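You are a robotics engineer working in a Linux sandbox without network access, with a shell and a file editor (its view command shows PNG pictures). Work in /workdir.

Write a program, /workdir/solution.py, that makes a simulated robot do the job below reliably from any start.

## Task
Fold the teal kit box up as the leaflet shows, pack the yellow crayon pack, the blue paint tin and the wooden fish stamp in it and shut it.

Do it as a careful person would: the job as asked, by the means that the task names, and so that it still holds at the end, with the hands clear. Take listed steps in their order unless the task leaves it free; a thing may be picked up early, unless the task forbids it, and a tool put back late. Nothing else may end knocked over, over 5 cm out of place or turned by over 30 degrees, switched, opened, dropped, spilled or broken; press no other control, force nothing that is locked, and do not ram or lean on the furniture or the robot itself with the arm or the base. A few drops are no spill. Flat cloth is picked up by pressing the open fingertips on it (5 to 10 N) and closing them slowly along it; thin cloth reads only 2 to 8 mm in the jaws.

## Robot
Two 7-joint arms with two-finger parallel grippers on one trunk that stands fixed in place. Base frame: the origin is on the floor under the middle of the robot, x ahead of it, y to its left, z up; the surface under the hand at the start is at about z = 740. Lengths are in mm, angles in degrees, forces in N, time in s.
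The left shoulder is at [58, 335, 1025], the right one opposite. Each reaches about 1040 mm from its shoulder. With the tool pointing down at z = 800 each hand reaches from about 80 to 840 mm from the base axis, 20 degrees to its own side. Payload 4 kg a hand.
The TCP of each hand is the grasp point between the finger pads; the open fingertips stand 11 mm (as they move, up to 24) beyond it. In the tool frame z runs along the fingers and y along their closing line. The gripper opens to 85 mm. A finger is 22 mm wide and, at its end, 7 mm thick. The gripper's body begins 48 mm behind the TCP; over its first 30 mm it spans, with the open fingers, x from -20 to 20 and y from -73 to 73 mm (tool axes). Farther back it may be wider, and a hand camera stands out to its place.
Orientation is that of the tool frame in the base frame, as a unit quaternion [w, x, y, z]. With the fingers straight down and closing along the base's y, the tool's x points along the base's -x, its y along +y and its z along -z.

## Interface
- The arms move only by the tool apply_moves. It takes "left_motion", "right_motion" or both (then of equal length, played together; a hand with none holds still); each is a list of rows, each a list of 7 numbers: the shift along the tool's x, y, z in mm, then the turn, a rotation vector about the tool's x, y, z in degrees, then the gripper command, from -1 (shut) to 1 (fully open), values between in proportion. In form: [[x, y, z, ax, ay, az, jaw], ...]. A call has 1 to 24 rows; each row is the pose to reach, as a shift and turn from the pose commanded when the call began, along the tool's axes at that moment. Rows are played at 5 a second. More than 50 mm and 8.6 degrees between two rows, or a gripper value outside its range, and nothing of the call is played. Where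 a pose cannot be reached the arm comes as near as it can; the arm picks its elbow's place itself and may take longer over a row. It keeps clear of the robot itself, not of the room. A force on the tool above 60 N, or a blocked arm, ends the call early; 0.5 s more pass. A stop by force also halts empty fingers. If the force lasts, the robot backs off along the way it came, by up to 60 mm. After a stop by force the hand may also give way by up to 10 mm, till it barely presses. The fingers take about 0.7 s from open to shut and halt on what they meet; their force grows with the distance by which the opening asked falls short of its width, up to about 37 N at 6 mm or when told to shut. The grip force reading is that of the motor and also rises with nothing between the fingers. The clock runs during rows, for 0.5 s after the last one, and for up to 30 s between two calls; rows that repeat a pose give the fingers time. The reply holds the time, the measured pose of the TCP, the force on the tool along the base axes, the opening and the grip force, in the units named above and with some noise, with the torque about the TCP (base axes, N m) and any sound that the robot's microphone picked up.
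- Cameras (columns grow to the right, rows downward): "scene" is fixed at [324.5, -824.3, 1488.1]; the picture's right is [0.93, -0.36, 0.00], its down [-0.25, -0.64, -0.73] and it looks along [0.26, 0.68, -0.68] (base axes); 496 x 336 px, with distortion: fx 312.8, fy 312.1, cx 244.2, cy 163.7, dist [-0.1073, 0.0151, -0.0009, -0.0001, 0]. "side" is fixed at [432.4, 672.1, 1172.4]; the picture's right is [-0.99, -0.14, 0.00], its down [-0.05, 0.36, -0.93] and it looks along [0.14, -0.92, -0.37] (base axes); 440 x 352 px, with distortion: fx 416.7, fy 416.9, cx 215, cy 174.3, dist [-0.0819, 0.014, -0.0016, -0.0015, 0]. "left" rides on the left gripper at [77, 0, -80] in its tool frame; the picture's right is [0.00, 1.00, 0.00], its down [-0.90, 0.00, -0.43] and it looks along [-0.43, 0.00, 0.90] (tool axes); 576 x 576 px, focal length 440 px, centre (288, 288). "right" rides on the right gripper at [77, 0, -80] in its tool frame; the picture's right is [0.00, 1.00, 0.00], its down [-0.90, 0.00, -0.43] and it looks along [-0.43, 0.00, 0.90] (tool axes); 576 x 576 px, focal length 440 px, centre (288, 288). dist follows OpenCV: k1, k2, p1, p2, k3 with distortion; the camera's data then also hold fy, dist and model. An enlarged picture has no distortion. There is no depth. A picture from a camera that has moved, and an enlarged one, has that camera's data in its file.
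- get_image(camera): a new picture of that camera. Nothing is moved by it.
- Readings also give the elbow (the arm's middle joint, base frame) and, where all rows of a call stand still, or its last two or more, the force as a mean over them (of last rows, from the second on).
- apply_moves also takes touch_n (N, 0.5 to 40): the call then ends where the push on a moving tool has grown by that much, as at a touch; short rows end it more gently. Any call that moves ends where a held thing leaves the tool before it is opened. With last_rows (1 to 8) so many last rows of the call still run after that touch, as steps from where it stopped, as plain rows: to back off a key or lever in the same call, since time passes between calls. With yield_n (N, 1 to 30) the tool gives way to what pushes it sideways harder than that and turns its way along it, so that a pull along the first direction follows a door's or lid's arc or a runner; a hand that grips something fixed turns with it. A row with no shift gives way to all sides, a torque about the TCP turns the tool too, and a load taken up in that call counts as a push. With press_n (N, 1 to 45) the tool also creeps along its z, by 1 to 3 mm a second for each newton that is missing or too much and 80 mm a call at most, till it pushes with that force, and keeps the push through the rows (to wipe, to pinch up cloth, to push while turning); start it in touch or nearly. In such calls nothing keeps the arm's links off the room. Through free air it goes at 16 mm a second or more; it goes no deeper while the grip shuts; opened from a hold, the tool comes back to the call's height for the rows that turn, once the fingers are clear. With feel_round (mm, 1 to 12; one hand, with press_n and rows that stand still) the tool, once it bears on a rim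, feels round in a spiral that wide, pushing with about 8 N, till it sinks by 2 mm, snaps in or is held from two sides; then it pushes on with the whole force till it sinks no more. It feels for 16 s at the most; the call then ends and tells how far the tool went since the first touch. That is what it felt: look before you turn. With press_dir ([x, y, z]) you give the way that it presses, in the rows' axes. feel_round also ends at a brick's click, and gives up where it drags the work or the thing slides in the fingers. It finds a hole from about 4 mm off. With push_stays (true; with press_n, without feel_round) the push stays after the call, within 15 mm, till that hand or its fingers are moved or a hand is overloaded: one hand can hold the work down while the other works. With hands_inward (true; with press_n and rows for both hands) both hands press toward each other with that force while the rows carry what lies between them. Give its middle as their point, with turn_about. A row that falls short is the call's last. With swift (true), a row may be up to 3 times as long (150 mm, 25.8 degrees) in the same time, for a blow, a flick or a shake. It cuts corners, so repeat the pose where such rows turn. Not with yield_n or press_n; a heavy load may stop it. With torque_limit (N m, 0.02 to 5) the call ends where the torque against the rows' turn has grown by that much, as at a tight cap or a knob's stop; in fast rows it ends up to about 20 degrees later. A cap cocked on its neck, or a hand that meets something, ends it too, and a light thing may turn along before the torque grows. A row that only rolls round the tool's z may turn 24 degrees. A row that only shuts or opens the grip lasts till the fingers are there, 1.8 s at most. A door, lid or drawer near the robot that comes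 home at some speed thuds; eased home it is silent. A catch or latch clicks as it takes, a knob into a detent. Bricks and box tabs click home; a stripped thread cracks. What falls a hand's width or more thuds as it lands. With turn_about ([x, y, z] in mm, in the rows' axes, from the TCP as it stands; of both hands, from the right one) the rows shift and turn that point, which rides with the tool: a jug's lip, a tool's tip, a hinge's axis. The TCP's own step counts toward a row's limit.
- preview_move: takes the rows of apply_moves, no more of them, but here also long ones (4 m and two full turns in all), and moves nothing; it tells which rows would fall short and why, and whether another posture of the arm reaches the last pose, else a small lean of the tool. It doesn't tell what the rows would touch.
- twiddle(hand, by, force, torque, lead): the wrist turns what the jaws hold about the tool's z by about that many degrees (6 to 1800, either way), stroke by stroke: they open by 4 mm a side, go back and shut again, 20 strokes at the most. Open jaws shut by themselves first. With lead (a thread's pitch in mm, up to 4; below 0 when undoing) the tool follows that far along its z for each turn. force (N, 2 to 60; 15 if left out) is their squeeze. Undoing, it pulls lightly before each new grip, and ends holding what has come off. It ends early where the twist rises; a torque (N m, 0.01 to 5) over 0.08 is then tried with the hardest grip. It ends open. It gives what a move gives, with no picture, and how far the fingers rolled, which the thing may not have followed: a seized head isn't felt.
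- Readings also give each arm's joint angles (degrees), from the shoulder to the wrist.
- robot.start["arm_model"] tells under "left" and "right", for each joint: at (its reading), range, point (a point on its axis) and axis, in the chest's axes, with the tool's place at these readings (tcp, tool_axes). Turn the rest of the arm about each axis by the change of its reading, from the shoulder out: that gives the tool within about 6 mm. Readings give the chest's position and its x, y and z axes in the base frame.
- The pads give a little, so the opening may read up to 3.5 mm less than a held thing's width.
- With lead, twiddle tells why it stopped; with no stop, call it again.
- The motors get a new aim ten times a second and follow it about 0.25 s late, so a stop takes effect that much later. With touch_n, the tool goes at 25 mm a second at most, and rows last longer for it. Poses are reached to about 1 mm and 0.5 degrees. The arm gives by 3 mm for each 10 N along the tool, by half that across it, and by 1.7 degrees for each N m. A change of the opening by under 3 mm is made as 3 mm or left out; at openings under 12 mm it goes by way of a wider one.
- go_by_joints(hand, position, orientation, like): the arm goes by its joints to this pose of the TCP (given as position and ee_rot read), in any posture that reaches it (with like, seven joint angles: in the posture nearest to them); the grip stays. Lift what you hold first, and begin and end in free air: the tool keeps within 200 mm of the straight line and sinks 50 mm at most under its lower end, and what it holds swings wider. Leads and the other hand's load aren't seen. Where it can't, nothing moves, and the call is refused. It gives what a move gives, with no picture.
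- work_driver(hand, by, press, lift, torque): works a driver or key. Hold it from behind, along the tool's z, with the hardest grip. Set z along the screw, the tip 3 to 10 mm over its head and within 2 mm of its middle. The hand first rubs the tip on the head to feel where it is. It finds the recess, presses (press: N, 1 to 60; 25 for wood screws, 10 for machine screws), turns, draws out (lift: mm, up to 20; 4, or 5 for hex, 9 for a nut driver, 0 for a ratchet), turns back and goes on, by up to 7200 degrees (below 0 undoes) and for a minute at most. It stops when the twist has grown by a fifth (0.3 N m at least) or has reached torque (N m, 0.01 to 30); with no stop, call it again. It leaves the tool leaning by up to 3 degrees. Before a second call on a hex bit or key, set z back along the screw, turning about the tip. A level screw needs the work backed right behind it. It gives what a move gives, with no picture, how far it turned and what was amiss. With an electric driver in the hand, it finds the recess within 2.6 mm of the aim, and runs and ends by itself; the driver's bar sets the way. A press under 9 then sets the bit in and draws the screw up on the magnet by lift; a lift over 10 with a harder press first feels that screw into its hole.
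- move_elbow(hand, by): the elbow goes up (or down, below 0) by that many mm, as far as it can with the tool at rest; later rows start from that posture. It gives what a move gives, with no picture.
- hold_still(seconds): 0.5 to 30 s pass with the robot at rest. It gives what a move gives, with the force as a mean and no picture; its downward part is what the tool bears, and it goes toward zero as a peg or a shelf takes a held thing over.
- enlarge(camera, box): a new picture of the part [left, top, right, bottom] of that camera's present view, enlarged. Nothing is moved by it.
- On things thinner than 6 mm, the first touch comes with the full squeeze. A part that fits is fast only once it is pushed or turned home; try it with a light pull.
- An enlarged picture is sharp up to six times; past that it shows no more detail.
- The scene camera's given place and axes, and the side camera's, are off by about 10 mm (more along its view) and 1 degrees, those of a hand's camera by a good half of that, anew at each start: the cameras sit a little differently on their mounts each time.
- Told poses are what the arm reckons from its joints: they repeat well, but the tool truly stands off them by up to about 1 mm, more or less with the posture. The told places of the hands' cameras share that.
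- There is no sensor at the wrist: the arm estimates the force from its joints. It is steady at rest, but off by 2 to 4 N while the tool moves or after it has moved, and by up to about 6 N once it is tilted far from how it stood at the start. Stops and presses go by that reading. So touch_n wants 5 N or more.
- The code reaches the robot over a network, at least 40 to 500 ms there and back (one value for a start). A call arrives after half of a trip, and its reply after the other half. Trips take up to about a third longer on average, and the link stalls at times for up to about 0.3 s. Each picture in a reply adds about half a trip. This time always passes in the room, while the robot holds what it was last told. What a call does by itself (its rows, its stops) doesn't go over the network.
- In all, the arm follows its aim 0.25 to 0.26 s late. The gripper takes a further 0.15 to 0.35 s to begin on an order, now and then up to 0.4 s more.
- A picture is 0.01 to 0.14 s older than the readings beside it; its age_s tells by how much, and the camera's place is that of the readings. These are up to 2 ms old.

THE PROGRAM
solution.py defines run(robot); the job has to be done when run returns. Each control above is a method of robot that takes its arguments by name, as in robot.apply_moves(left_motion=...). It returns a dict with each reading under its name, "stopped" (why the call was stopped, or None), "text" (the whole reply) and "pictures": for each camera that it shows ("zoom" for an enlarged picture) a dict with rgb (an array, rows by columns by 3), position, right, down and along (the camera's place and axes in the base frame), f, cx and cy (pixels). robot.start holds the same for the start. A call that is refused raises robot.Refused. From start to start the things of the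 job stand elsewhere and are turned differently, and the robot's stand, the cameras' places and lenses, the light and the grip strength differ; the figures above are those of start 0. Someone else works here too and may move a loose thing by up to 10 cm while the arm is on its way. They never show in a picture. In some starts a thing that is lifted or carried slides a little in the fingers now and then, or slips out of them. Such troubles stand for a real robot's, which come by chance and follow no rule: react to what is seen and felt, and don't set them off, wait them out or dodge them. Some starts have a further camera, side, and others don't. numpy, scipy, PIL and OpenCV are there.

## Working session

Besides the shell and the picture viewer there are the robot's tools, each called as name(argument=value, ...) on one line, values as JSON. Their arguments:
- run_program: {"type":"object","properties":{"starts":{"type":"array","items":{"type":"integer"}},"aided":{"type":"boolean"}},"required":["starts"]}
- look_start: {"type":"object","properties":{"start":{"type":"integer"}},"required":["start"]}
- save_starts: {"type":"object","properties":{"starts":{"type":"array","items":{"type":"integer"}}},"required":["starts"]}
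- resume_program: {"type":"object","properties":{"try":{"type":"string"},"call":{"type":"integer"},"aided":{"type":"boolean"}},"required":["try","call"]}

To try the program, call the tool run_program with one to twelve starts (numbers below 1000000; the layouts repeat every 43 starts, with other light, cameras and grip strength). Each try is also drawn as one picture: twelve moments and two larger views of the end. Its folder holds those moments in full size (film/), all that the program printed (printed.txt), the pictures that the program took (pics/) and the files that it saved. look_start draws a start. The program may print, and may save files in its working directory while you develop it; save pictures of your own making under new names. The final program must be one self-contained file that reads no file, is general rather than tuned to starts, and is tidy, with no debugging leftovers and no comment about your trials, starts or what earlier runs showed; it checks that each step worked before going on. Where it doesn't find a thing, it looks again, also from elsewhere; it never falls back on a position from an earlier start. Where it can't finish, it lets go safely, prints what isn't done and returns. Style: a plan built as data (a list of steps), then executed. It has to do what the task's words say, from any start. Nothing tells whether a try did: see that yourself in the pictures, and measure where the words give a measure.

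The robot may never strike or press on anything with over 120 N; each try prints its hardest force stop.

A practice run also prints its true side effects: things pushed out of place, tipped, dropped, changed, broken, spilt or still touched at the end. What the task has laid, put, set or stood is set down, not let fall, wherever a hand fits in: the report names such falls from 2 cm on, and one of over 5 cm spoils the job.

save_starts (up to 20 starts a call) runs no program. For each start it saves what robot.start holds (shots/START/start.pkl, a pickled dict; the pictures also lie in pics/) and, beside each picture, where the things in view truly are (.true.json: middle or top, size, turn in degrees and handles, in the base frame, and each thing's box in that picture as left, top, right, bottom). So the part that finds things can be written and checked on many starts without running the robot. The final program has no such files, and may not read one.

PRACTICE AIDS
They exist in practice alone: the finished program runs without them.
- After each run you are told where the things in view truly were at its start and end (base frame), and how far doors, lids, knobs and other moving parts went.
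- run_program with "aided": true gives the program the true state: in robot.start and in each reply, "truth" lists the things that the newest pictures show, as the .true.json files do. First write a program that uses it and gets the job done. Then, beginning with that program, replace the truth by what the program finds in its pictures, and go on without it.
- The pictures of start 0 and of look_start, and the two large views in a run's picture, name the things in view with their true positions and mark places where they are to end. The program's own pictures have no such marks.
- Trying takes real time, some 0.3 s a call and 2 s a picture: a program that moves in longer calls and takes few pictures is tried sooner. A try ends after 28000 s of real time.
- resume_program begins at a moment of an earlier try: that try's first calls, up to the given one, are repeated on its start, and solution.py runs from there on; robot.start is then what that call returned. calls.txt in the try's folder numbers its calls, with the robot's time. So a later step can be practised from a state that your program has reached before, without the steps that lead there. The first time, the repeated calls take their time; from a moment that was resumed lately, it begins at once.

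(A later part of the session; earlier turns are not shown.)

```bash
cd /workdir; cat dev/src/e_job.py
```

```text
# ---------------------------------------------------------------- working at the box

def lookout(x, y, z, axes):
    """A station from which an open hand looks: how it is held, and its place in the box frame."""
    return Finger(axes, np.zeros(3), OPEN), vec(x, y, z)


OVER = lookout(0, 53, 260, lean(yaw=-90))
BEHIND = lookout(-60, -300, 220, lean(-25))
ASIDE = lookout(-60, 300, 220, lean(25))
AHEAD = lookout(-20, 195, 220, lean(20))
ACROSS = lookout(-60, 100, 200, lean(yaw=90))
ROOM = Frame(0, 0, 0)


class Job:
    """What is known of the box, and the moves and looks that the steps are made of."""

    def __init__(self, robot):
        self.robot, self.arms = robot, Arms(robot)
        self.frame = None
        self.angles = {}        # of the creases
        self.loose = set()      # the creases that are measured at each look
        self.mounts = {}
        self.views = {}
        self.berth = None       # where the box is being slid to

    def at(self, hand, finger, place, frame=None):
        """The aim that brings the finger's point to a place in the box frame, or in the given frame."""
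        frame = frame or self.frame
        point = frame.to_base(place)
        axes = reaching(hand, point, frame.axes @ finger.axes, finger.point)
        return Aim(point - axes @ finger.point, axes, finger.gap)

    def tip(self, hand, finger):
        place, axes, _ = self.arms.measured(hand)
        return self.frame.from_base(place + axes @ finger.point)

    def trace(self, hand, finger, places, stride=40.0, rest=0):
        self.arms.move({hand: [self.at(hand, finger, place) for place in places] + [STAY] * rest}, stride)

    def descend(self, hand, finger, place, height=75.0, frame=None):
        """Go over a place and come down to it gently."""
        self.arms.move({hand: [self.at(hand, finger, vec(*place[:2], height), frame)]})
        self.arms.catch_up(hand)
        if self.arms.move({hand: [self.at(hand, finger, place, frame)]}, 10, touch=12):
            raise Trouble(f"something is in the way of the {hand} hand")

    def hold(self, hand, spot, to_y, force):
        """Pin the card with one hand, and see with the other that it lies where it was last seen."""
        other, station = (RIGHT, BEHIND) if hand == LEFT else (LEFT, ASIDE)
        finger = fingertip(lean(to_y))
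        self.stand({other: station, hand: (finger, vec(*spot, 120))})
        self.descend(hand, finger, vec(*spot, CARD + 11), 50)
        wanted = self.arms.force(hand) + force * Z
        self.trace(hand, finger, [vec(*spot, CARD + 1 - 0.5 * force)], 6, rest=1)
        for _ in range(3):
            self.arms.bear(hand, wanted)
        frame, _, share = fit_box([self.view(other)], self.frame, self.angles)
        if share < 0.25 or math.dist(frame[:2], self.frame[:2]) > 12:
            raise Trouble("the box has moved")

    def clear(self):
        """Let go of the card and raise both hands."""
        for hand in SHOULDERS:
            place, axes, gap = self.arms.measured(hand)
            if gap > self.arms.aim[hand].gap + 1.5:
                self.arms.grip(hand, min(gap + 20, OPEN))
            if place[2] < TABLE + 150:
                back = place + 20 * (Z - axes[:, 2])
                way = [place, place + 4 * Z, back, vec(*back[:2], TABLE + 170)]
                self.arms.approach(hand, [Aim(point) for point in way], 30)

    def stand(self, stations, frame=None):
        """Send hands to stations round the box, one after the other. Stations keep to the robot's axes."""
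        frame = (frame or self.frame)._replace(yaw=0)
        for hand, station in stations.items():
            self.arms.approach(hand, [self.at(hand, *station, frame)])

    def view(self, camera):
        picture = self.robot.get_image(camera=camera)["pictures"][camera]
        self.views[camera] = View(picture, camera, self.mounts.get(camera, np.zeros(6)))
        return self.views[camera]

    def look(self, *questions, station=OVER):
        """Measure the box's place and creases. A question lists the states that some creases may now be in."""
        self.clear()
        for place in (station, station, BEHIND if station is OVER else OVER, station):
            self.stand({LEFT: ASIDE, RIGHT: place})
            views = [self.view(RIGHT), self.view(LEFT)]
            before = self.frame
            share = self.measure(views, questions)
            if share < 0.5:
                self.frame = search_box(views, self.angles, before, 130, 36)
                share = self.measure(views, questions)
            if share < 0.3:
                self.frame = search_box(views + [self.view("scene")], self.angles, before, 250, 60)
            elif place is station and math.dist(self.frame[:2], before[:2]) < 40:
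                return
        raise Trouble("the box is not to be seen")

    def measure(self, views, questions):
        for states in questions:
            self.angles.update(likeliest(views, self.frame, self.angles, states))
        self.frame, self.angles, share = fit_box(views, self.frame, self.angles, sorted(self.loose))
        return share


# ---------------------------------------------------------------- bringing the box within reach

WORK_X = 490.0


def survey(job):
    """Find the blank, and learn from it how the hands' cameras sit on their mounts."""
    views = [job.view(camera) for camera in ("scene", LEFT, RIGHT)]
    job.frame, job.mounts = search_box(views, {}, Frame(550, -100, 0), 350, 60), {}
    views = []
    for stations in ({RIGHT: BEHIND, LEFT: ACROSS}, {LEFT: ASIDE, RIGHT: OVER}):
        job.stand(stations)
        views += [job.view(RIGHT), job.view(LEFT)]
    job.frame = search_box(views, {}, job.frame, 130, 12)
    job.frame, _, share = fit_box(views, job.frame, {}, calibrate=True, reaches=(20, 14, 8, 4, 3))
    if share < 0.6:
        raise Trouble("the pictures of the blank do not agree")
    job.mounts = {view.camera: view.mount for view in views}


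def surveyed(job):
    return bool(job.mounts)


def table_edge(job, least):
    """The first x from least on at which the right hand feels the table, beyond the end of the lid."""
    finger, y = fingertip(lean(), x=-11), job.frame.y - 440
    job.descend(RIGHT, finger, vec(least, y, 6), frame=ROOM)
    for x in np.arange(least, job.frame.x, 15):
        if job.arms.move({RIGHT: [job.at(RIGHT, finger, vec(x, y, -6), ROOM)]}, 3, touch=7):
            job.clear()
            return x
        job.arms.move({RIGHT: [job.at(RIGHT, finger, vec(x + on, y, 6), ROOM) for on in (0, 15)]})
    raise Trouble("the table's edge was not found")


def free_to(job, x):
    """The y up to which the table is clear ahead of the front wall, if the box lies at this x."""
    job.stand({LEFT: ASIDE}, job.frame._replace(x=x))
    view = job.view(LEFT)
    ys = job.frame.y + np.arange(100, 372, 2.0)
    taken = is_foreign(*np.moveaxis(view.from_above(view.rgb, x + np.arange(-85, 110, 2.0), ys, 6), 2, 0))
    taken = cv2.morphologyEx(taken.astype(np.uint8), cv2.MORPH_OPEN, np.ones((5, 5), np.uint8)).any(axis=0)
    return ys[taken].min(initial=ys[-1])


def slide(job, room, most_y):
    """Pull the box by its near side till it lies square to the robot, with so much room ahead of its middle."""
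    x = job.berth.x if job.berth else table_edge(job, min(job.frame.x, WORK_X) - 110) + 110
    job.berth = Frame(x, min(free_to(job, x) - room, most_y), 0)
    if berthed(job):
        return
    finger, spot = fingertip(lean(yaw=-90), 36), vec(-93, -35, 28)
    job.descend(RIGHT, finger, spot)
    if job.arms.grip(RIGHT, 0) < 1.5:
        raise Trouble("the near side was missed")
    job.arms.move({RIGHT: [job.at(RIGHT, finger, spot, job.berth)._replace(gap=0), STAY]}, 10)
    job.frame = job.berth


def berthed(job, *_):
    off = np.subtract(job.frame, job.berth or math.inf)
    return abs(off[0]) < 10 and -20 < off[1] < 8 and abs(off[2]) < 3


def slid(job, *_):
    job.look()
    return berthed(job)


# ---------------------------------------------------------------- folding

def rim(hinge, out, length, angle):
    """The point so far from a crease on the outer face of a panel that stands at this angle."""
    return hinge + length * (cos(angle) * out + sin(angle) * Z) - CARD / 2 * (cos(angle) * Z - sin(angle) * out)


def behind_rim(hinge, out, length, angle):
    """Where a fingertip pushes a panel over: under its rim while it rises, on its face once it is past upright."""
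    if angle > 90:
        return rim(hinge, out, length - 12, angle)
    place = rim(hinge, out, length - np.interp(angle, (40, 80), (6, 0)), angle)
    return vec(*place[:2], max(place[2] - 12, 1.5))


def butt(job, hand, finger, edge, out, push):
    """Push a finger against the rim of a flat panel. It bears on the table, or it would ride up over the card.

    Where the panel overhangs the table, the finger stays just high enough not to catch the table's edge.
    """
    start = vec(*(edge + 6 * out)[:2], -3.5)
    job.descend(hand, finger, start + 10 * Z, 65)
    job.trace(hand, finger, [start], 4, rest=1)
    if job.tip(hand, finger)[2] < -1.8:
        start[2] = 0.6
    job.trace(hand, finger, [start, start - 6 * out, start - (6 + push) * out], 4, rest=1)


# its length; the fingers that pry it up and that push it over; how far it is overbent so that it springs
# back to about upright; the least angle at which it may then stand
Fold = namedtuple("Fold", "length pry push overbend least")
FAR_EDGE, NEAR_EDGE = fingertip(lean(), x=11), fingertip(lean(), x=-11)
FOLDS = {
    "far side": Fold(53.5, FAR_EDGE, FAR_EDGE, 165, 78),
    "near side": Fold(53.5, NEAR_EDGE, NEAR_EDGE, 165, 78),
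    "far wing": Fold(45.5, FAR_EDGE, FAR_EDGE, 150, 70),
    "near wing": Fold(45.5, NEAR_EDGE, NEAR_EDGE, 150, 70),
    "flap": Fold(45.0, fingertip(lean(-10), 30, y=-15), fingertip(lean(-15), y=7, back=1.3), 152, 65),
}


def bend(job, name):
    """Pry a short panel off the table by its rim, then get behind it and overbend it."""
    length, pry, push, overbend, _ = FOLDS[name]
    hinge, out, arms = PANELS[name].hinge, PANELS[name].out, job.arms
    job.loose.add(name)
    butt(job, RIGHT, pry, rim(hinge, out, length, 0), out, 12)
    depth, lack = 13.0, 2.0
    while lack >= 2 and depth < 26:
        depth = min(depth + lack, 26)
        job.trace(RIGHT, pry, [rim(hinge, out, length - depth, 0) + 0.5 * Z], 3, rest=1)
        lack = 20 - arms.force(RIGHT) @ job.frame.axes @ out
    slipped = length - (job.tip(RIGHT, pry) - hinge) @ out
    if depth - slipped < 5:
        raise Trouble(f"the finger rode up over the {name}")
    job.frame = Frame(*job.frame.to_base(-slipped * out)[:2], job.frame.yaw)
    job.trace(RIGHT, pry, [rim(hinge, out, length - np.interp(a, (35, 56), (depth - slipped, 8)), a) - Z
                           for a in np.linspace(5, 56, 14)] + [rim(hinge, out, length + 8, 56)], 6)
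    outside = rim(hinge, out, length + 6, 0)
    above = outside + 3 * out + 50 * Z
    arms.move({RIGHT: [job.at(RIGHT, pry, above)] + [job.at(RIGHT, push, above)] * (1 if push is pry else 4)
               + [job.at(RIGHT, push, outside + z * Z) for z in (7.5, 2.5)]}, 12)
    job.trace(RIGHT, push, [behind_rim(hinge, out, length, a) for a in np.linspace(12, overbend, 20)])
    arms.wait(3.5)
    back = [behind_rim(hinge, out, length, a) for a in np.linspace(overbend, 60, 6)]
    job.trace(RIGHT, push, back + [vec(*back[-1][:2], 85)], 16)


def unbent(job, names):
    return [name for name in names if job.angles.get(name, 0) < FOLDS[name].least]


def fold(job, names, hold):
    job.hold(LEFT, *hold)
    for name in unbent(job, names):
        bend(job, name)


def ear_states(job, names):
    """Ears may get bent outward as their side is overbent."""
    ears = [ear for ear, p in PANELS.items() if p.parent in names and job.angles.get(ear, 0) < 60]
    return [[{ear: angle} for angle in (-35, -15, 0)] for ear in ears]


def stand_up(job, names, _):
    questions = [[{name: angle} for angle in (85, 70, 55, 25, 0)] for name in names if name != "flap"]
    if "flap" in names:
        job.look([{"flap": angle} for angle in (85, 70, 55, 25, 0)], station=BEHIND)
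        job.loose.discard("flap")
    job.look(*questions, *ear_states(job, names))
    return not unbent(job, names)


def untucked(job, names):
    return [name for name in names if job.angles.get(name, 0) < 60]


def tuck_ear(job, hand, finger, name):
    """Swing an ear in round its upright crease, well past square."""
    hinge = PANELS[name].hinge
    sx, sy = np.sign(hinge[:2])

    def behind_ear(angle):
        along, off = vec(-sx * sin(angle), sy * cos(angle)), vec(sx * cos(angle), sy * sin(angle))
        clearance = CARD / 2 + np.abs(off) @ (11, 7.5, 0)
        return vec(91.5 * sx, hinge[1], np.interp(angle, (20, 100), (8, 22))) + 42 * along + clearance * off

    job.descend(hand, finger, behind_ear(-65))
    job.trace(hand, finger, [behind_ear(a) for a in np.linspace(-55, 165, 21)])
    job.arms.wait(3.5)
    job.trace(hand, finger, [behind_ear(a) for a in np.linspace(150, 70, 5)] + [vec(*behind_ear(70)[:2], 80)])


def tuck_ears(job, names, hand):
    if hand == LEFT:
        job.hold(RIGHT, (0, -25), -28, 30)
    else:
        job.hold(LEFT, (0, 20), 35, 30)
    for name in untucked(job, names):
        tuck_ear(job, hand, fingertip(lean(15 if hand == LEFT else -10)), name)


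def tucked(job, names, _):
    job.look(*([{name: angle} for angle in (90, 20, 0, -35)] for name in names))
    return not untucked(job, names)


FRONT = 111.8   # from the front crease to the rim of the inner wall, lying flat
STRIP = ("front wall", "wall top", "inner wall")
LOCKED = dict(zip(STRIP, (90, 82, 98)))
STRIP_STATES = [dict(zip(STRIP, angles)) for angles in (
    (45, 15, 0), (33, 20, 0), (20, 15, 5), (55, 30, 10), (52, 56, 35), (70, 60, 45), (0, 6, 0), (0, 0, 0))]


def square_sides(job):
    """Push both sides upright, which brings the tops of the front ears down level."""
    for sx in (1, -1):
        finger = fingertip(lean(15), x=11 * sx)
        job.descend(LEFT, finger, vec(112 * sx, 50, 40))
        job.trace(LEFT, finger, [vec(x * sx, 50, 40) for x in (100, 94, 88, 88, 88, 88, 94, 108)]
                  + [vec(108 * sx, 50, 100)])


def raise_front(job):
    """Pry the front strip up by its rim and bend it past upright, so that a finger can get behind it."""
    hinge, pad = PANELS["front wall"].hinge, fingertip(lean(10), 30, y=15)
    butt(job, LEFT, pad, rim(hinge, Y, FRONT, 0), Y, 8)
    job.trace(LEFT, pad, [rim(hinge, Y, FRONT - np.interp(a, (0, 30, 70), (7, 9, 4)), a)
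                          - np.interp(a, (0, 70), (1, 14)) * Z for a in 100 * np.linspace(0, 1, 22) ** 1.4], rest=2)
    job.trace(LEFT, pad, [rim(hinge, Y, FRONT + 15, 100)], 8)
    job.stand({LEFT: AHEAD})
    job.angles.update(likeliest([job.view(LEFT)], job.frame, job.angles, STRIP_STATES))


def roll_front(job):
    """Roll the front strip over the ears, then pinch it and rock it till its tabs click into the base."""
    hinge, arms, gap = PANELS["front wall"].hinge, job.arms, 42

    def outer(to_y, place):
        return job.at(LEFT, fingertip(lean(to_y), gap, y=-gap / 2 - 7, back=1.3), place)

    def inner(to_y, y, z):
        return job.at(LEFT, fingertip(lean(to_y), gap, y=-gap / 2), vec(0, y, z))

    def pinching(to_y, width):
        return job.at(LEFT, Finger(lean(to_y), 6 * Z, 0), vec(0, 98 - width / 2, 28))

    if job.angles["wall top"] < 45:
        arms.move({LEFT: [outer(8, vec(0, 200, 150)), outer(8, vec(0, 200, 52))]
                   + [outer(8, rim(hinge, Y, FRONT - 4, a) - 11 * Z) for a in np.linspace(36, 90, 12)] + [STAY]})
        arms.move({LEFT: [outer(8 + a / 7.5, rim(hinge + WALL * Z, Y, 44, 90 + a)) for a in np.linspace(5, 90, 18)]})
    else:
        arms.move({LEFT: [inner(20, 100, 120)]})
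        arms.move({LEFT: [inner(20, 95, 60), inner(20, 65, 55)]}, 5)
    arms.move({LEFT: [inner(*stage) for stage in (
        (14, 58, 45), (8, 58, 35), (0, 58, 22), (0, 66, 16), (0, 76, 11))] + [STAY] * 2}, 3)
    clicks = arms.clicks
    arms.move({LEFT: [pinching(0, 26)] + [STAY] * 3})
    if arms.measured(LEFT).gap < 6:
        raise Trouble("the front strip was missed")
    for to_y in (-9, 9) * 6:
        arms.move({LEFT: [pinching(to_y, arms.measured(LEFT).gap)] + [STAY] * 3})
        if arms.clicks >= clicks + 2:
            break
    arms.move({LEFT: [pinching(0, arms.measured(LEFT).gap)] + [STAY] * 2})


def lock_front(job):
    job.hold(RIGHT, (0, -45), -28, 30)
    square_sides(job)
    job.angles.update({"far side": 90, "near side": 90})
    for _ in range(5):
        if job.angles.get("front wall", 0) > 25:
            return roll_front(job)
        raise_front(job)
    raise Trouble("the front strip keeps slipping off the finger")


def front_locked(job):
    job.loose.clear()
    job.look([LOCKED] + STRIP_STATES)
    return job.angles["front wall"] == LOCKED["front wall"]


def slope(angle):
    return vec(0, -cos(angle), sin(angle))


def on_lid(wall, lid, along, inward=0.0):
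    """The point so far along the lid and off its inner face, with the back wall and the lid at these angles."""
    return PANELS["back wall"].hinge + WALL * slope(wall) + along * slope(wall + lid) + inward * slope(wall + lid + 90)


def raise_back(job):
    """Take the lid by its near wing and stand the back wall up, which leaves it raised off the table."""
    job.hold(LEFT, (20, -30), 28, 25)
    job.loose = {"back wall", "lid"}

    def on_wing(wall, gap, inward=20.5):
        lid = -wall / 9
        return job.at(RIGHT, fingertip(lean(wall + lid - 50, -90), gap), on_lid(wall, lid, 115, inward) - 87 * X)

    job.arms.move({RIGHT: [on_wing(0, 40, 130)]})
    job.arms.catch_up(RIGHT)
    if job.arms.move({RIGHT: [on_wing(0, 40)]}, 10, touch=12) or job.arms.grip(RIGHT, 0) < 1:
        raise Trouble("the wing was missed")
    job.arms.move({RIGHT: [on_wing(wall, 0) for wall in np.linspace(6, 90, 15)]})
    job.arms.wait(4)
    job.arms.move({RIGHT: [on_wing(wall, 0) for wall in np.linspace(84, 42, 8)]})
    job.arms.grip(RIGHT, 30)
    job.arms.move({RIGHT: [on_wing(42, 30, 100)]})


LID_STATES = [{"back wall": wall, "lid": lid} for wall, lid in (
    (88, 92), (88, 75), (80, 55), (70, 30), (55, 10), (40, -5), (30, -10), (20, -10), (10, -5), (0, 0))]


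def back_raised(job):
    job.look(LID_STATES)
    return job.angles["back wall"] > 8


# ---------------------------------------------------------------- packing

BOARD = 8.0
CARRY = 76.0


def seek(job, good):
    """Look for a thing with the left camera, from several places."""
    for x, y in ((20, 280), (120, 330), (-60, 230), (0, 100), (0, 430)):
        job.stand({LEFT: lookout(x, y, 240, lean())})
        place = find_good(job.view(LEFT), good, BOARD + good.size[2], job.frame.to_base(vec(x + 60, y)), 280)
        if place:
            return place
    raise Trouble("it is not to be seen")


def grasp_frame(good, place):
    """The frame in which the hand, unturned, has its fingers on the sides by which the thing is gripped."""
    return place._replace(yaw=wrap(place.yaw + 90 * (1 - good.across), -10, 180))


def pick(job, good, axes):
    """Take a thing up with the left hand; returns the frame of the place where it was gripped."""
    arms, width = job.arms, good.size[good.across]
    finger = fingertip(axes, width + 18)
    place = seek(job, good)
    for _ in range(4):
        grasp = grasp_frame(good, place)
        arms.move({LEFT: [job.at(LEFT, finger, 110 * Z, grasp)._replace(gap=OPEN)]})
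        seen = find_good(job.view(LEFT), good, BOARD + good.size[2], place, 130)
        settled = seen and math.dist(seen[:2], place[:2]) < 10
        place = seen or seek(job, good)
        if settled:
            break
    grasp = grasp_frame(good, place)
    job.descend(LEFT, finger, (BOARD + 8) * Z, 70, grasp)
    arms.move({LEFT: [job.at(LEFT, finger, -4 * Z, grasp)]}, 2, touch=6)
    arms.shift(LEFT, 6.5 * Z)
    if abs(arms.grip(LEFT, 0) - width + 1.5) > 4:
        raise Trouble("the fingers did not shut on its sides")
    return grasp


def carry(job, good, axes, target):
    """Lift the held thing over the walls, take it to the target frame, set it down there and let go."""
    arms, width = job.arms, good.size[good.across]
    finger = fingertip(axes, width)._replace(gap=0)
    arms.shift(LEFT, (CARRY - job.tip(LEFT, finger)[2]) * Z, 15)
    arms.move({LEFT: [job.at(LEFT, finger, CARRY * Z, target)]}, 20)
    if arms.measured(LEFT).gap < width - 6:
        raise Trouble("it slipped out of the fingers")
    job.descend(LEFT, finger, 20 * Z, CARRY, target)
    arms.move({LEFT: [job.at(LEFT, finger, -3 * Z, target)]}, 2, touch=6)
    arms.grip(LEFT, width + 10)
    arms.shift(LEFT, 80 * Z, 15)


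def pack(job, name):
    good = GOODS[name]
    job.stand({RIGHT: BEHIND})
    middle = job.frame.to_base(vec(*good.slot[:2]))
    target = Frame(*middle[:2], job.frame.yaw)
    axes = target.axes.T @ job.at(LEFT, fingertip(lean()), 6 * Z, target).axes
    origin = pick(job, good, axes)
    try:
        carry(job, good, axes, target)
    except Trouble:
        if job.arms.measured(LEFT).gap > good.size[good.across] - 6:
            carry(job, good, axes, origin)
        raise


def inside(job, good):
    place = find_good(job.views[RIGHT], good, CARD + good.size[2], job.frame, 90)
    if not place:
        return False
    corners = [place.to_base(vec(sx * good.size[0], sy * good.size[1]) / 2) for sx in (-1, 1) for sy in (-1, 1)]
    return np.abs(job.frame.from_base(corners)[:, :2] - (0, -3)).max() < 92


def packed(job, name):
    job.look()
    return inside(job, GOODS[name])


# ---------------------------------------------------------------- shutting

def shut(job):
    """Push the lid over against the left hand, steer its flap in behind the front wall and press it home."""
    arms = job.arms

    def behind_lid(wall, lid, along):
        finger = fingertip(lean(np.interp(wall + lid, (100, 180), (-45, -20)), -25), y=5, back=0.8)
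        return job.at(RIGHT, finger, on_lid(wall, lid, along, -CARD / 2))

    def on_flap(lid, push):
        return job.at(LEFT, fingertip(lean(55)), on_lid(90, lid, LID + 5.5 - push, 24))

    job.stand({RIGHT: BEHIND})
    stop, pusher = fingertip(lean(50)), fingertip(lean(-45, -25), y=5, back=0.8)
    job.descend(LEFT, stop, vec(0, 118, 30))
    job.trace(LEFT, stop, [vec(0, 105, 30)], 5)
    job.trace(RIGHT, pusher, [vec(0, -400, 200)])
    job.descend(RIGHT, pusher, vec(0, -390, 20))
    job.trace(RIGHT, pusher, [vec(0, -345, 14)], 10)
    stages = np.array([(4, 0, 162), (25, 0, 162), (45, 5, 160), (55, 10, 140), (66, 20, 110), (72, 30, 110),
                       (79, 45, 115), (85, 60, 120), (90, 64, 120)])
    arms.move({RIGHT: [behind_lid(*(a + (b - a) * k)) for a, b in zip(stages, stages[1:])
                       for k in (0, 1 / 3, 2 / 3, 1)]}, 10)
    job.trace(LEFT, stop, [vec(0, 120, 40), vec(0, 120, 110)])
    arms.move({LEFT: [on_flap(64, -8)]})
    arms.move({LEFT: [on_flap(64, 7), STAY]}, 4)
    arms.move({LEFT: [on_flap(lid, 7) for lid in range(66, 81, 2)] + [STAY],
               RIGHT: [behind_lid(90, lid, 125) for lid in range(66, 81, 2)] + [STAY]})
    arms.shift(LEFT, job.frame.axes @ vec(0, 30, 10))
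    arms.shift(LEFT, job.frame.axes @ vec(0, 70, 70))
    arms.move({RIGHT: [behind_lid(90, lid, 135) for lid in (85, 92)] + [STAY] * 2}, 3)
    for _ in range(3):
        arms.wait(30)
    arms.shift(RIGHT, 25 * Z, 3)


def is_shut(job):
    job.clear()
    job.arms.wait(10)
    job.look(LID_STATES)
    return job.angles["back wall"] + job.angles["lid"] > 174


# ---------------------------------------------------------------- the plan

Step = namedtuple("Step", "title action check arguments", defaults=((),))
PLAN = [
    Step("find the blank", survey, surveyed),
    Step("fold the near side up", fold, stand_up, (["near side"], ((25, 22), 30, 37))),
    Step("slide the blank within reach", slide, slid, (246, -110)),
    Step("fold the far side up", fold, stand_up, (["far side"], ((-15, 24), 33, 37))),
    Step("turn the back ears in", tuck_ears, tucked, (["far back ear", "near back ear"], RIGHT)),
    Step("turn the front ears in", tuck_ears, tucked, (["far front ear", "near front ear"], LEFT)),
    Step("roll the front wall in and lock its tabs", lock_front, front_locked),
    Step("slide the lid within reach", slide, slid, (138, -100)),
    Step("fold the lid's wings and flap up", fold, stand_up, (["far wing", "near wing", "flap"], ((0, -200), 32, 37))),
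    Step("raise the back wall", raise_back, back_raised),
    *(Step(f"pack the {name}", pack, packed, (name,)) for name in GOODS),
    Step("shut the lid", shut, is_shut),
]
TRIES = 4


def carry_out(job, step):
    """Do a step until its check passes; tells whether it did."""
    for _ in range(TRIES):
        try:
            step.action(job, *step.arguments)
        except (Trouble, job.robot.Refused) as trouble:
            print(f"{step.title}: {trouble}")
        try:
            if step.check(job, *step.arguments):
                return True
        except (Trouble, job.robot.Refused) as trouble:
            print(f"{step.title}, checking: {trouble}")
    return False


def run(robot):
    job = Job(robot)
    for index, step in enumerate(PLAN):
        if not carry_out(job, step):
            job.clear()
            print("Not done: " + "; ".join(rest.title for rest in PLAN[index:]) + ".")
            return
    print("The box is folded, packed and shut.")
```

```bash
cd /workdir; cat dev/src/a_model.py dev/src/c_goods.py dev/src/d_arms.py
```

```text
"""Fold the teal kit box, pack the crayons, the paint tin and the fish stamp in it, and shut it.

Lengths are in mm, angles in degrees, forces in N. The box frame has its origin on the table under the
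middle of the base panel; Y points to the front wall and X across the box, away from the robot.
The job is the list PLAN at the end: each step has an action and a check, and is tried again if it fails.
"""
import math
from collections import namedtuple
from contextlib import suppress

import cv2
import numpy as np
from scipy.ndimage import map_coordinates
from scipy.optimize import least_squares, minimize
from scipy.spatial.transform import Rotation

X, Y, Z = np.eye(3)
LEFT, RIGHT = "left", "right"
TABLE = 740.0


class Trouble(Exception):
    """Something did not go as the step expects."""


class OutOfReach(Trouble):
    """A hand came only as near to its place as the arm can."""


# ---------------------------------------------------------------- geometry

def vec(x, y, z=0.0):
    return np.array([x, y, z], float)


def sin(angle):
    return math.sin(math.radians(angle))


def cos(angle):
    return math.cos(math.radians(angle))


def turn(axis, angle):
    return Rotation.from_rotvec(np.asarray(axis, float) * angle, degrees=True).as_matrix()


def rotation_vector(axes):
    return Rotation.from_matrix(axes).as_rotvec(degrees=True)


def wrap(angle, low, period):
    return (angle - low) % period + low


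class Frame(namedtuple("Frame", "x y yaw")):
    """Where a thing lies on the table."""

    @property
    def axes(self):
        return turn(Z, self.yaw)

    def to_base(self, points):
        return np.asarray(points, float) @ self.axes.T + (self.x, self.y, TABLE)

    def from_base(self, points):
        return (np.asarray(points, float) - (self.x, self.y, TABLE)) @ self.axes


# ---------------------------------------------------------------- the card blank

CARD = 3.0
WALL = 53.0
LID = 183.0
Panel = namedtuple("Panel", "parent hinge out outline")


def panel(parent, hinge, out, outline):
    """A panel of the flat blank: a point of its crease, the way it reaches from there, its corners."""
    return Panel(parent, vec(*hinge, CARD / 2), out, np.array([vec(x, y, CARD / 2) for x, y in outline]))


def mirrored(half):
    return half + [(-x, y) for x, y in reversed(half)]


def blank():
    panels = {
        "base": panel(None, (0, 0), X, mirrored([(91.5, -96.5), (91.5, 96.5)])),
        "front wall": panel("base", (0, 96.5), Y, mirrored([(93.5, 96.5), (93.5, 149.5)])),
        "wall top": panel("front wall", (0, 149.5), Y, mirrored([(89, 149.5), (89, 156.5)])),
        "inner wall": panel("wall top", (0, 156.5), Y, mirrored(
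            [(89, 156.5), (86.5, 208.3), (68, 208.3), (66, 211), (36, 211), (34, 208.3)])),
        "back wall": panel("base", (0, -96.5), -Y, mirrored([(93.5, -96.5), (93.5, -149.5)])),
        "lid": panel("back wall", (0, -149.5), -Y, mirrored([(87, -149.5), (87, -332.5)])),
        "flap": panel("lid", (0, -332.5), -Y, mirrored([(82, -332.5), (70.5, -377.5)])),
    }
    side = [(91.5, -93.2), (145, -93.2), (145, 93.2), (91.5, 93.2)]
    ear = [(94, 93.2), (143.2, 93.2), (143.2, 134), (133, 152.5), (94, 152.5)]
    wing = [(87, -156), (98, -158), (110, -166), (120, -177), (128, -191), (132.5, -205), (132.5, -308), (87, -325)]
    for where, sx in (("far", 1), ("near", -1)):
        panels[f"{where} side"] = panel("base", (91.5 * sx, 0), X * sx, [(x * sx, y) for x, y in side])
        panels[f"{where} wing"] = panel("lid", (87 * sx, -222), X * sx, [(x * sx, y) for x, y in wing])
        for end, sy in (("front", 1), ("back", -1)):
            panels[f"{where} {end} ear"] = panel(
                f"{where} side", (118 * sx, 93.2 * sy), Y * sy, [(x * sx, y * sy) for x, y in ear])
    return panels


PANELS = blank()


def folded(angles):
    """The turn and shift that take each flat panel to its place when the creases stand at these angles."""
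    places = {"base": (np.eye(3), np.zeros(3))}
    for name, p in PANELS.items():
        if p.parent:
            axes, shift = places[p.parent]
            bend = turn(np.cross(p.out, Z), angles.get(name, 0.0))
            places[name] = axes @ bend, axes @ (p.hinge - bend @ p.hinge) + shift
    return places


def border(outline, spacing=7.0):
    """Points along an outline, each with a neighbour 1 mm further along it."""
    points, ahead = [], []
    for a, b in zip(outline, np.roll(outline, -1, axis=0)):
        length = np.linalg.norm(b - a)
        count = int(length / spacing)
        for k in range(count):
            points.append(a + (b - a) * (k + 0.5) / count)
            ahead.append(points[-1] + (b - a) / length)
    return np.array(points), np.array(ahead)


BORDERS = {name: border(p.outline) for name, p in PANELS.items()}


# ---------------------------------------------------------------- finding the goods

def is_yellow(red, green, blue):
    return (green > 2.1 * blue + 10) & (red < 1.4 * green) & (red > 0.9 * green)


def is_blue(red, green, blue):
    return (blue > 1.5 * red + 10) & (blue > 1.35 * green)


def is_fish(red, green, blue):
    """The red of the fish's stripes and fins, but not the dots on the paint tin."""
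    on_tin = cv2.blur(is_blue(red, green, blue).astype(np.float32), (13, 13)) > 0.15
    return (red > 1.65 * green) & (red > 1.9 * blue) & (red > 90) & ~on_tin


def is_foreign(red, green, blue):
    """Neither the grey table nor the teal card."""
    return (red > 1.3 * blue + 8) | is_blue(red, green, blue)


# size; its colour, with the window in which that is sought and the share that it must fill there;
# the side that is gripped across (0: its length, 1: its width); its place in the box
Good = namedtuple("Good", "size colour window share across slot")
GOODS = {
    "crayon pack": Good((95, 48, 18), is_yellow, 56, 0.35, 1, Frame(-29, 25, 0)),
    "paint tin": Good((100, 52, 19), is_blue, 60, 0.35, 1, Frame(0, -50, 0)),
    "fish stamp": Good((60, 44, 20), is_fish, 30, 0.1, 0, Frame(52, 24, 90)),
}


def outline_score(view, size, top, poses):
    """How well a block's top shows at this height for each (x, y, yaw, % of its size): clear rim, even margin."""
    c, s = np.cos(np.radians(poses[:, 2]))[:, None, None], np.sin(np.radians(poses[:, 2]))[:, None, None]
    out = np.array([(1, 0), (0, 1), (-1, 0), (0, -1)])[:, None, :]
    half = np.array(size[:2]) / 2
    rim = (out + np.linspace(-0.75, 0.75, 7)[None, :, None] * out[..., ::-1]) * half

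    def colours(offset):
        u, v = np.moveaxis(rim * poses[:, 3, None, None, None] / 100 + offset * out, -1, 0)
        x, y = poses[:, 0, None, None] + c * u - s * v, poses[:, 1, None, None] + s * u + c * v
        return view.read(view.rgb, view.project(np.stack([x, y, np.full_like(x, TABLE + top)], axis=-1)))

    inner, outer = colours(-1.6), colours(1.6)
    contrast = np.log(4 + np.linalg.norm(inner - outer, axis=-1)).mean(axis=(1, 2))
    margin = inner.reshape(len(poses), -1, 3)
    uneven = np.linalg.norm(margin - np.median(margin, axis=1, keepdims=True), axis=-1)
    return contrast - np.log(6 + uneven).mean(axis=1)


def spot_good(view, good, top, near, radius):
    """The place within radius of near (x, y) where the thing's colour is densest, or None."""
    cell = 2.0
    span = np.arange(-radius - 40, radius + 41, cell)
    rgb = np.moveaxis(view.from_above(view.rgb, near[0] + span, near[1] + span, top), 2, 0)
    mask = good.colour(*rgb).astype(np.float32)
    density = cv2.blur(mask, (round(good.window / cell),) * 2) * (np.hypot(span[:, None], span) <= radius)
    if density.max() < good.share:
        return None
    i, j = np.unravel_index(density.argmax(), density.shape)
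    mask *= np.hypot(span[:, None] - span[i], span - span[j]) < 1.2 * good.window
    return np.array(near[:2]) + (mask.sum(axis=1) @ span, mask.sum(axis=0) @ span) / mask.sum()


def find_good(view, good, top, near, radius):
    """Where the thing lies, with the yaw of its long side, or None."""
    spot = spot_good(view, good, top, near, radius)
    if spot is None:
        return None
    shifts = np.arange(-12, 12.1, 2.0)
    grid = np.meshgrid(spot[0] + shifts, spot[1] + shifts, np.arange(0, 180, 4.0), (95.0, 100.0, 105.0))
    grid = np.stack(grid, axis=-1).reshape(-1, 4)
    fits = [minimize(lambda q: -outline_score(view, good.size, top, q[None])[0], start, method="Nelder-Mead",
                     options={"initial_simplex": start + np.vstack([np.zeros(4), 1.5 * np.eye(4)]),
                              "xatol": 0.2, "fatol": 0.01})
            for start in grid[np.argsort(-outline_score(view, good.size, top, grid))[:4]]]
    best = min(fits, key=lambda fit: fit.fun)
    return Frame(*best.x[:3]) if -best.fun > 0.9 and abs(best.x[3] - 100) < 10 else None


# ---------------------------------------------------------------- moving the arms

SHOULDERS = {LEFT: vec(58, 335, 1025), RIGHT: vec(58, -335, 1025)}
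ARM = 715.0     # the farthest that a wrist is sent from its shoulder
HAND = 307.0    # from the wrist to the TCP
OPEN = 85.0
MOST_STRAIN = 31.0      # an arm that lags much farther behind its aim counts as blocked

# A TCP pose with an opening; what is None stays as it is.
Aim = namedtuple("Aim", "place axes gap", defaults=(None, None, None))
STAY = Aim()
# How a hand is used: its axes in the box frame, the point of it that does the work, its opening.
Finger = namedtuple("Finger", "axes point gap")


def lean(to_y=0.0, yaw=0.0):
    """Tool axes: fingers down and camera toward the robot, then turned by yaw, then the wrist leant toward +Y."""
    return turn(X, -to_y) @ turn(Z, yaw) @ np.diag([-1.0, 1.0, -1.0])


def fingertip(axes, gap=0.0, x=0.0, y=0.0, back=0.0):
    """Work with a point at the ends of the fingers, which draw back as they open."""
    length = 23.8 - 0.94 * (56.9 - math.sqrt(57.15 ** 2 - (gap / 2 - 4.9) ** 2))
    return Finger(axes, vec(x, y, length - back), gap)


def reaching(hand, point, axes, tool_point):
    """The axes, leant toward the robot as far as is needed to bring the tool's point there."""
    for tilt in range(30):
        leant = turn(Y, -tilt) @ axes
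        if np.linalg.norm(point - leant @ (tool_point + HAND * Z) - SHOULDERS[hand]) < ARM:
            break
    return leant


class Arms:
    """Plays ways, which are lists of aims, and remembers what each hand was last told."""

    def __init__(self, robot):
        self.robot, self.reading = robot, robot.start
        self.aim = {hand: self.measured(hand) for hand in SHOULDERS}
        self.clicks = 0

    def measured(self, hand):
        w, *xyz = self.reading[f"{hand}_ee_rot"]
        return Aim(np.array(self.reading[f"{hand}_position"], float), Rotation.from_quat([*xyz, w]).as_matrix(),
                   min(self.reading[f"{hand}_finger_gap"], OPEN))

    def force(self, hand):
        return np.array(self.reading[f"{hand}_force"], float)

    def catch_up(self, hand):
        self.aim[hand] = self.measured(hand)._replace(gap=self.aim[hand].gap)

    def spaced(self, hand, way, stride):
        last, aims = self.aim[hand], []
        for aim in way:
            aim = Aim(*(old if new is None else new for old, new in zip(last, aim)))
            shift, spin = aim.place - last.place, rotation_vector(last.axes.T @ aim.axes)
            count = math.ceil(max(1, np.linalg.norm(shift) / stride, np.linalg.norm(spin) / 7.5))
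            aims += [Aim(last.place + shift * k, last.axes @ turn(spin, k), aim.gap)
                     for k in np.linspace(0, 1, count + 1)[1:]]
            last = aim
        return aims

    def row(self, hand, aim):
        place, axes, _ = self.aim[hand]
        return np.concatenate([(aim.place - place) @ axes, rotation_vector(axes.T @ aim.axes),
                               [2 * aim.gap / OPEN - 1]]).tolist()

    def move(self, ways, stride=40.0, touch=None):
        """Play the hands' ways together, at most stride a row. Tells whether they ended at a touch."""
        aims = {hand: self.spaced(hand, way, stride) for hand, way in ways.items()}
        count = max(len(way) for way in aims.values())
        for first in range(0, count, 24):
            part = {hand: (way + way[-1:] * count)[first:min(first + 24, count)] for hand, way in aims.items()}
            rows = {f"{hand}_motion": [self.row(hand, aim) for aim in way] for hand, way in part.items()}
            self.note(self.robot.apply_moves(**rows, **({"touch_n": touch} if touch else {})))
            self.aim.update({hand: way[-1] for hand, way in part.items()})
            stopped, text = self.reading["stopped"], self.reading["text"]
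            if stopped or "out of reach" in text:
                for hand in ways:
                    self.catch_up(hand)
            if "out of reach" in text:
                raise OutOfReach("a hand cannot reach its place")
            if stopped and touch and "left the tool" not in text:
                return True
            if stopped:
                raise Trouble(f"the move was stopped: {stopped}")
        return False

    def approach(self, hand, way, stride=40.0):
        """Play a way through free air, as far as the arm can."""
        with suppress(OutOfReach):
            self.move({hand: way}, stride)
        self.catch_up(hand)

    def shift(self, hand, by, stride=40.0, rest=0):
        self.move({hand: [Aim(self.aim[hand].place + by)] + [STAY] * rest}, stride)

    def bear(self, hand, wanted):
        """Bring the force on a hand that stands on something nearer to the wanted one, by straining the arm."""
        excess, place = self.force(hand) - wanted, self.measured(hand).place
        strain = self.aim[hand].place - place + np.clip(0.6 * excess, -7, 7)
        aim = place + strain * min(1.0, MOST_STRAIN / np.linalg.norm(strain))
        if math.dist(aim, self.aim[hand].place) > 1.8:
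            self.move({hand: [Aim(aim), STAY]}, 6)

    def grip(self, hand, gap):
        """Ask for an opening and return the one that the fingers come to."""
        self.move({hand: [Aim(gap=gap), STAY, STAY]})
        return self.measured(hand).gap

    def wait(self, seconds):
        self.note(self.robot.hold_still(seconds=seconds))

    def note(self, reading):
        self.reading = reading
        self.clicks += reading["text"].count("click")
```

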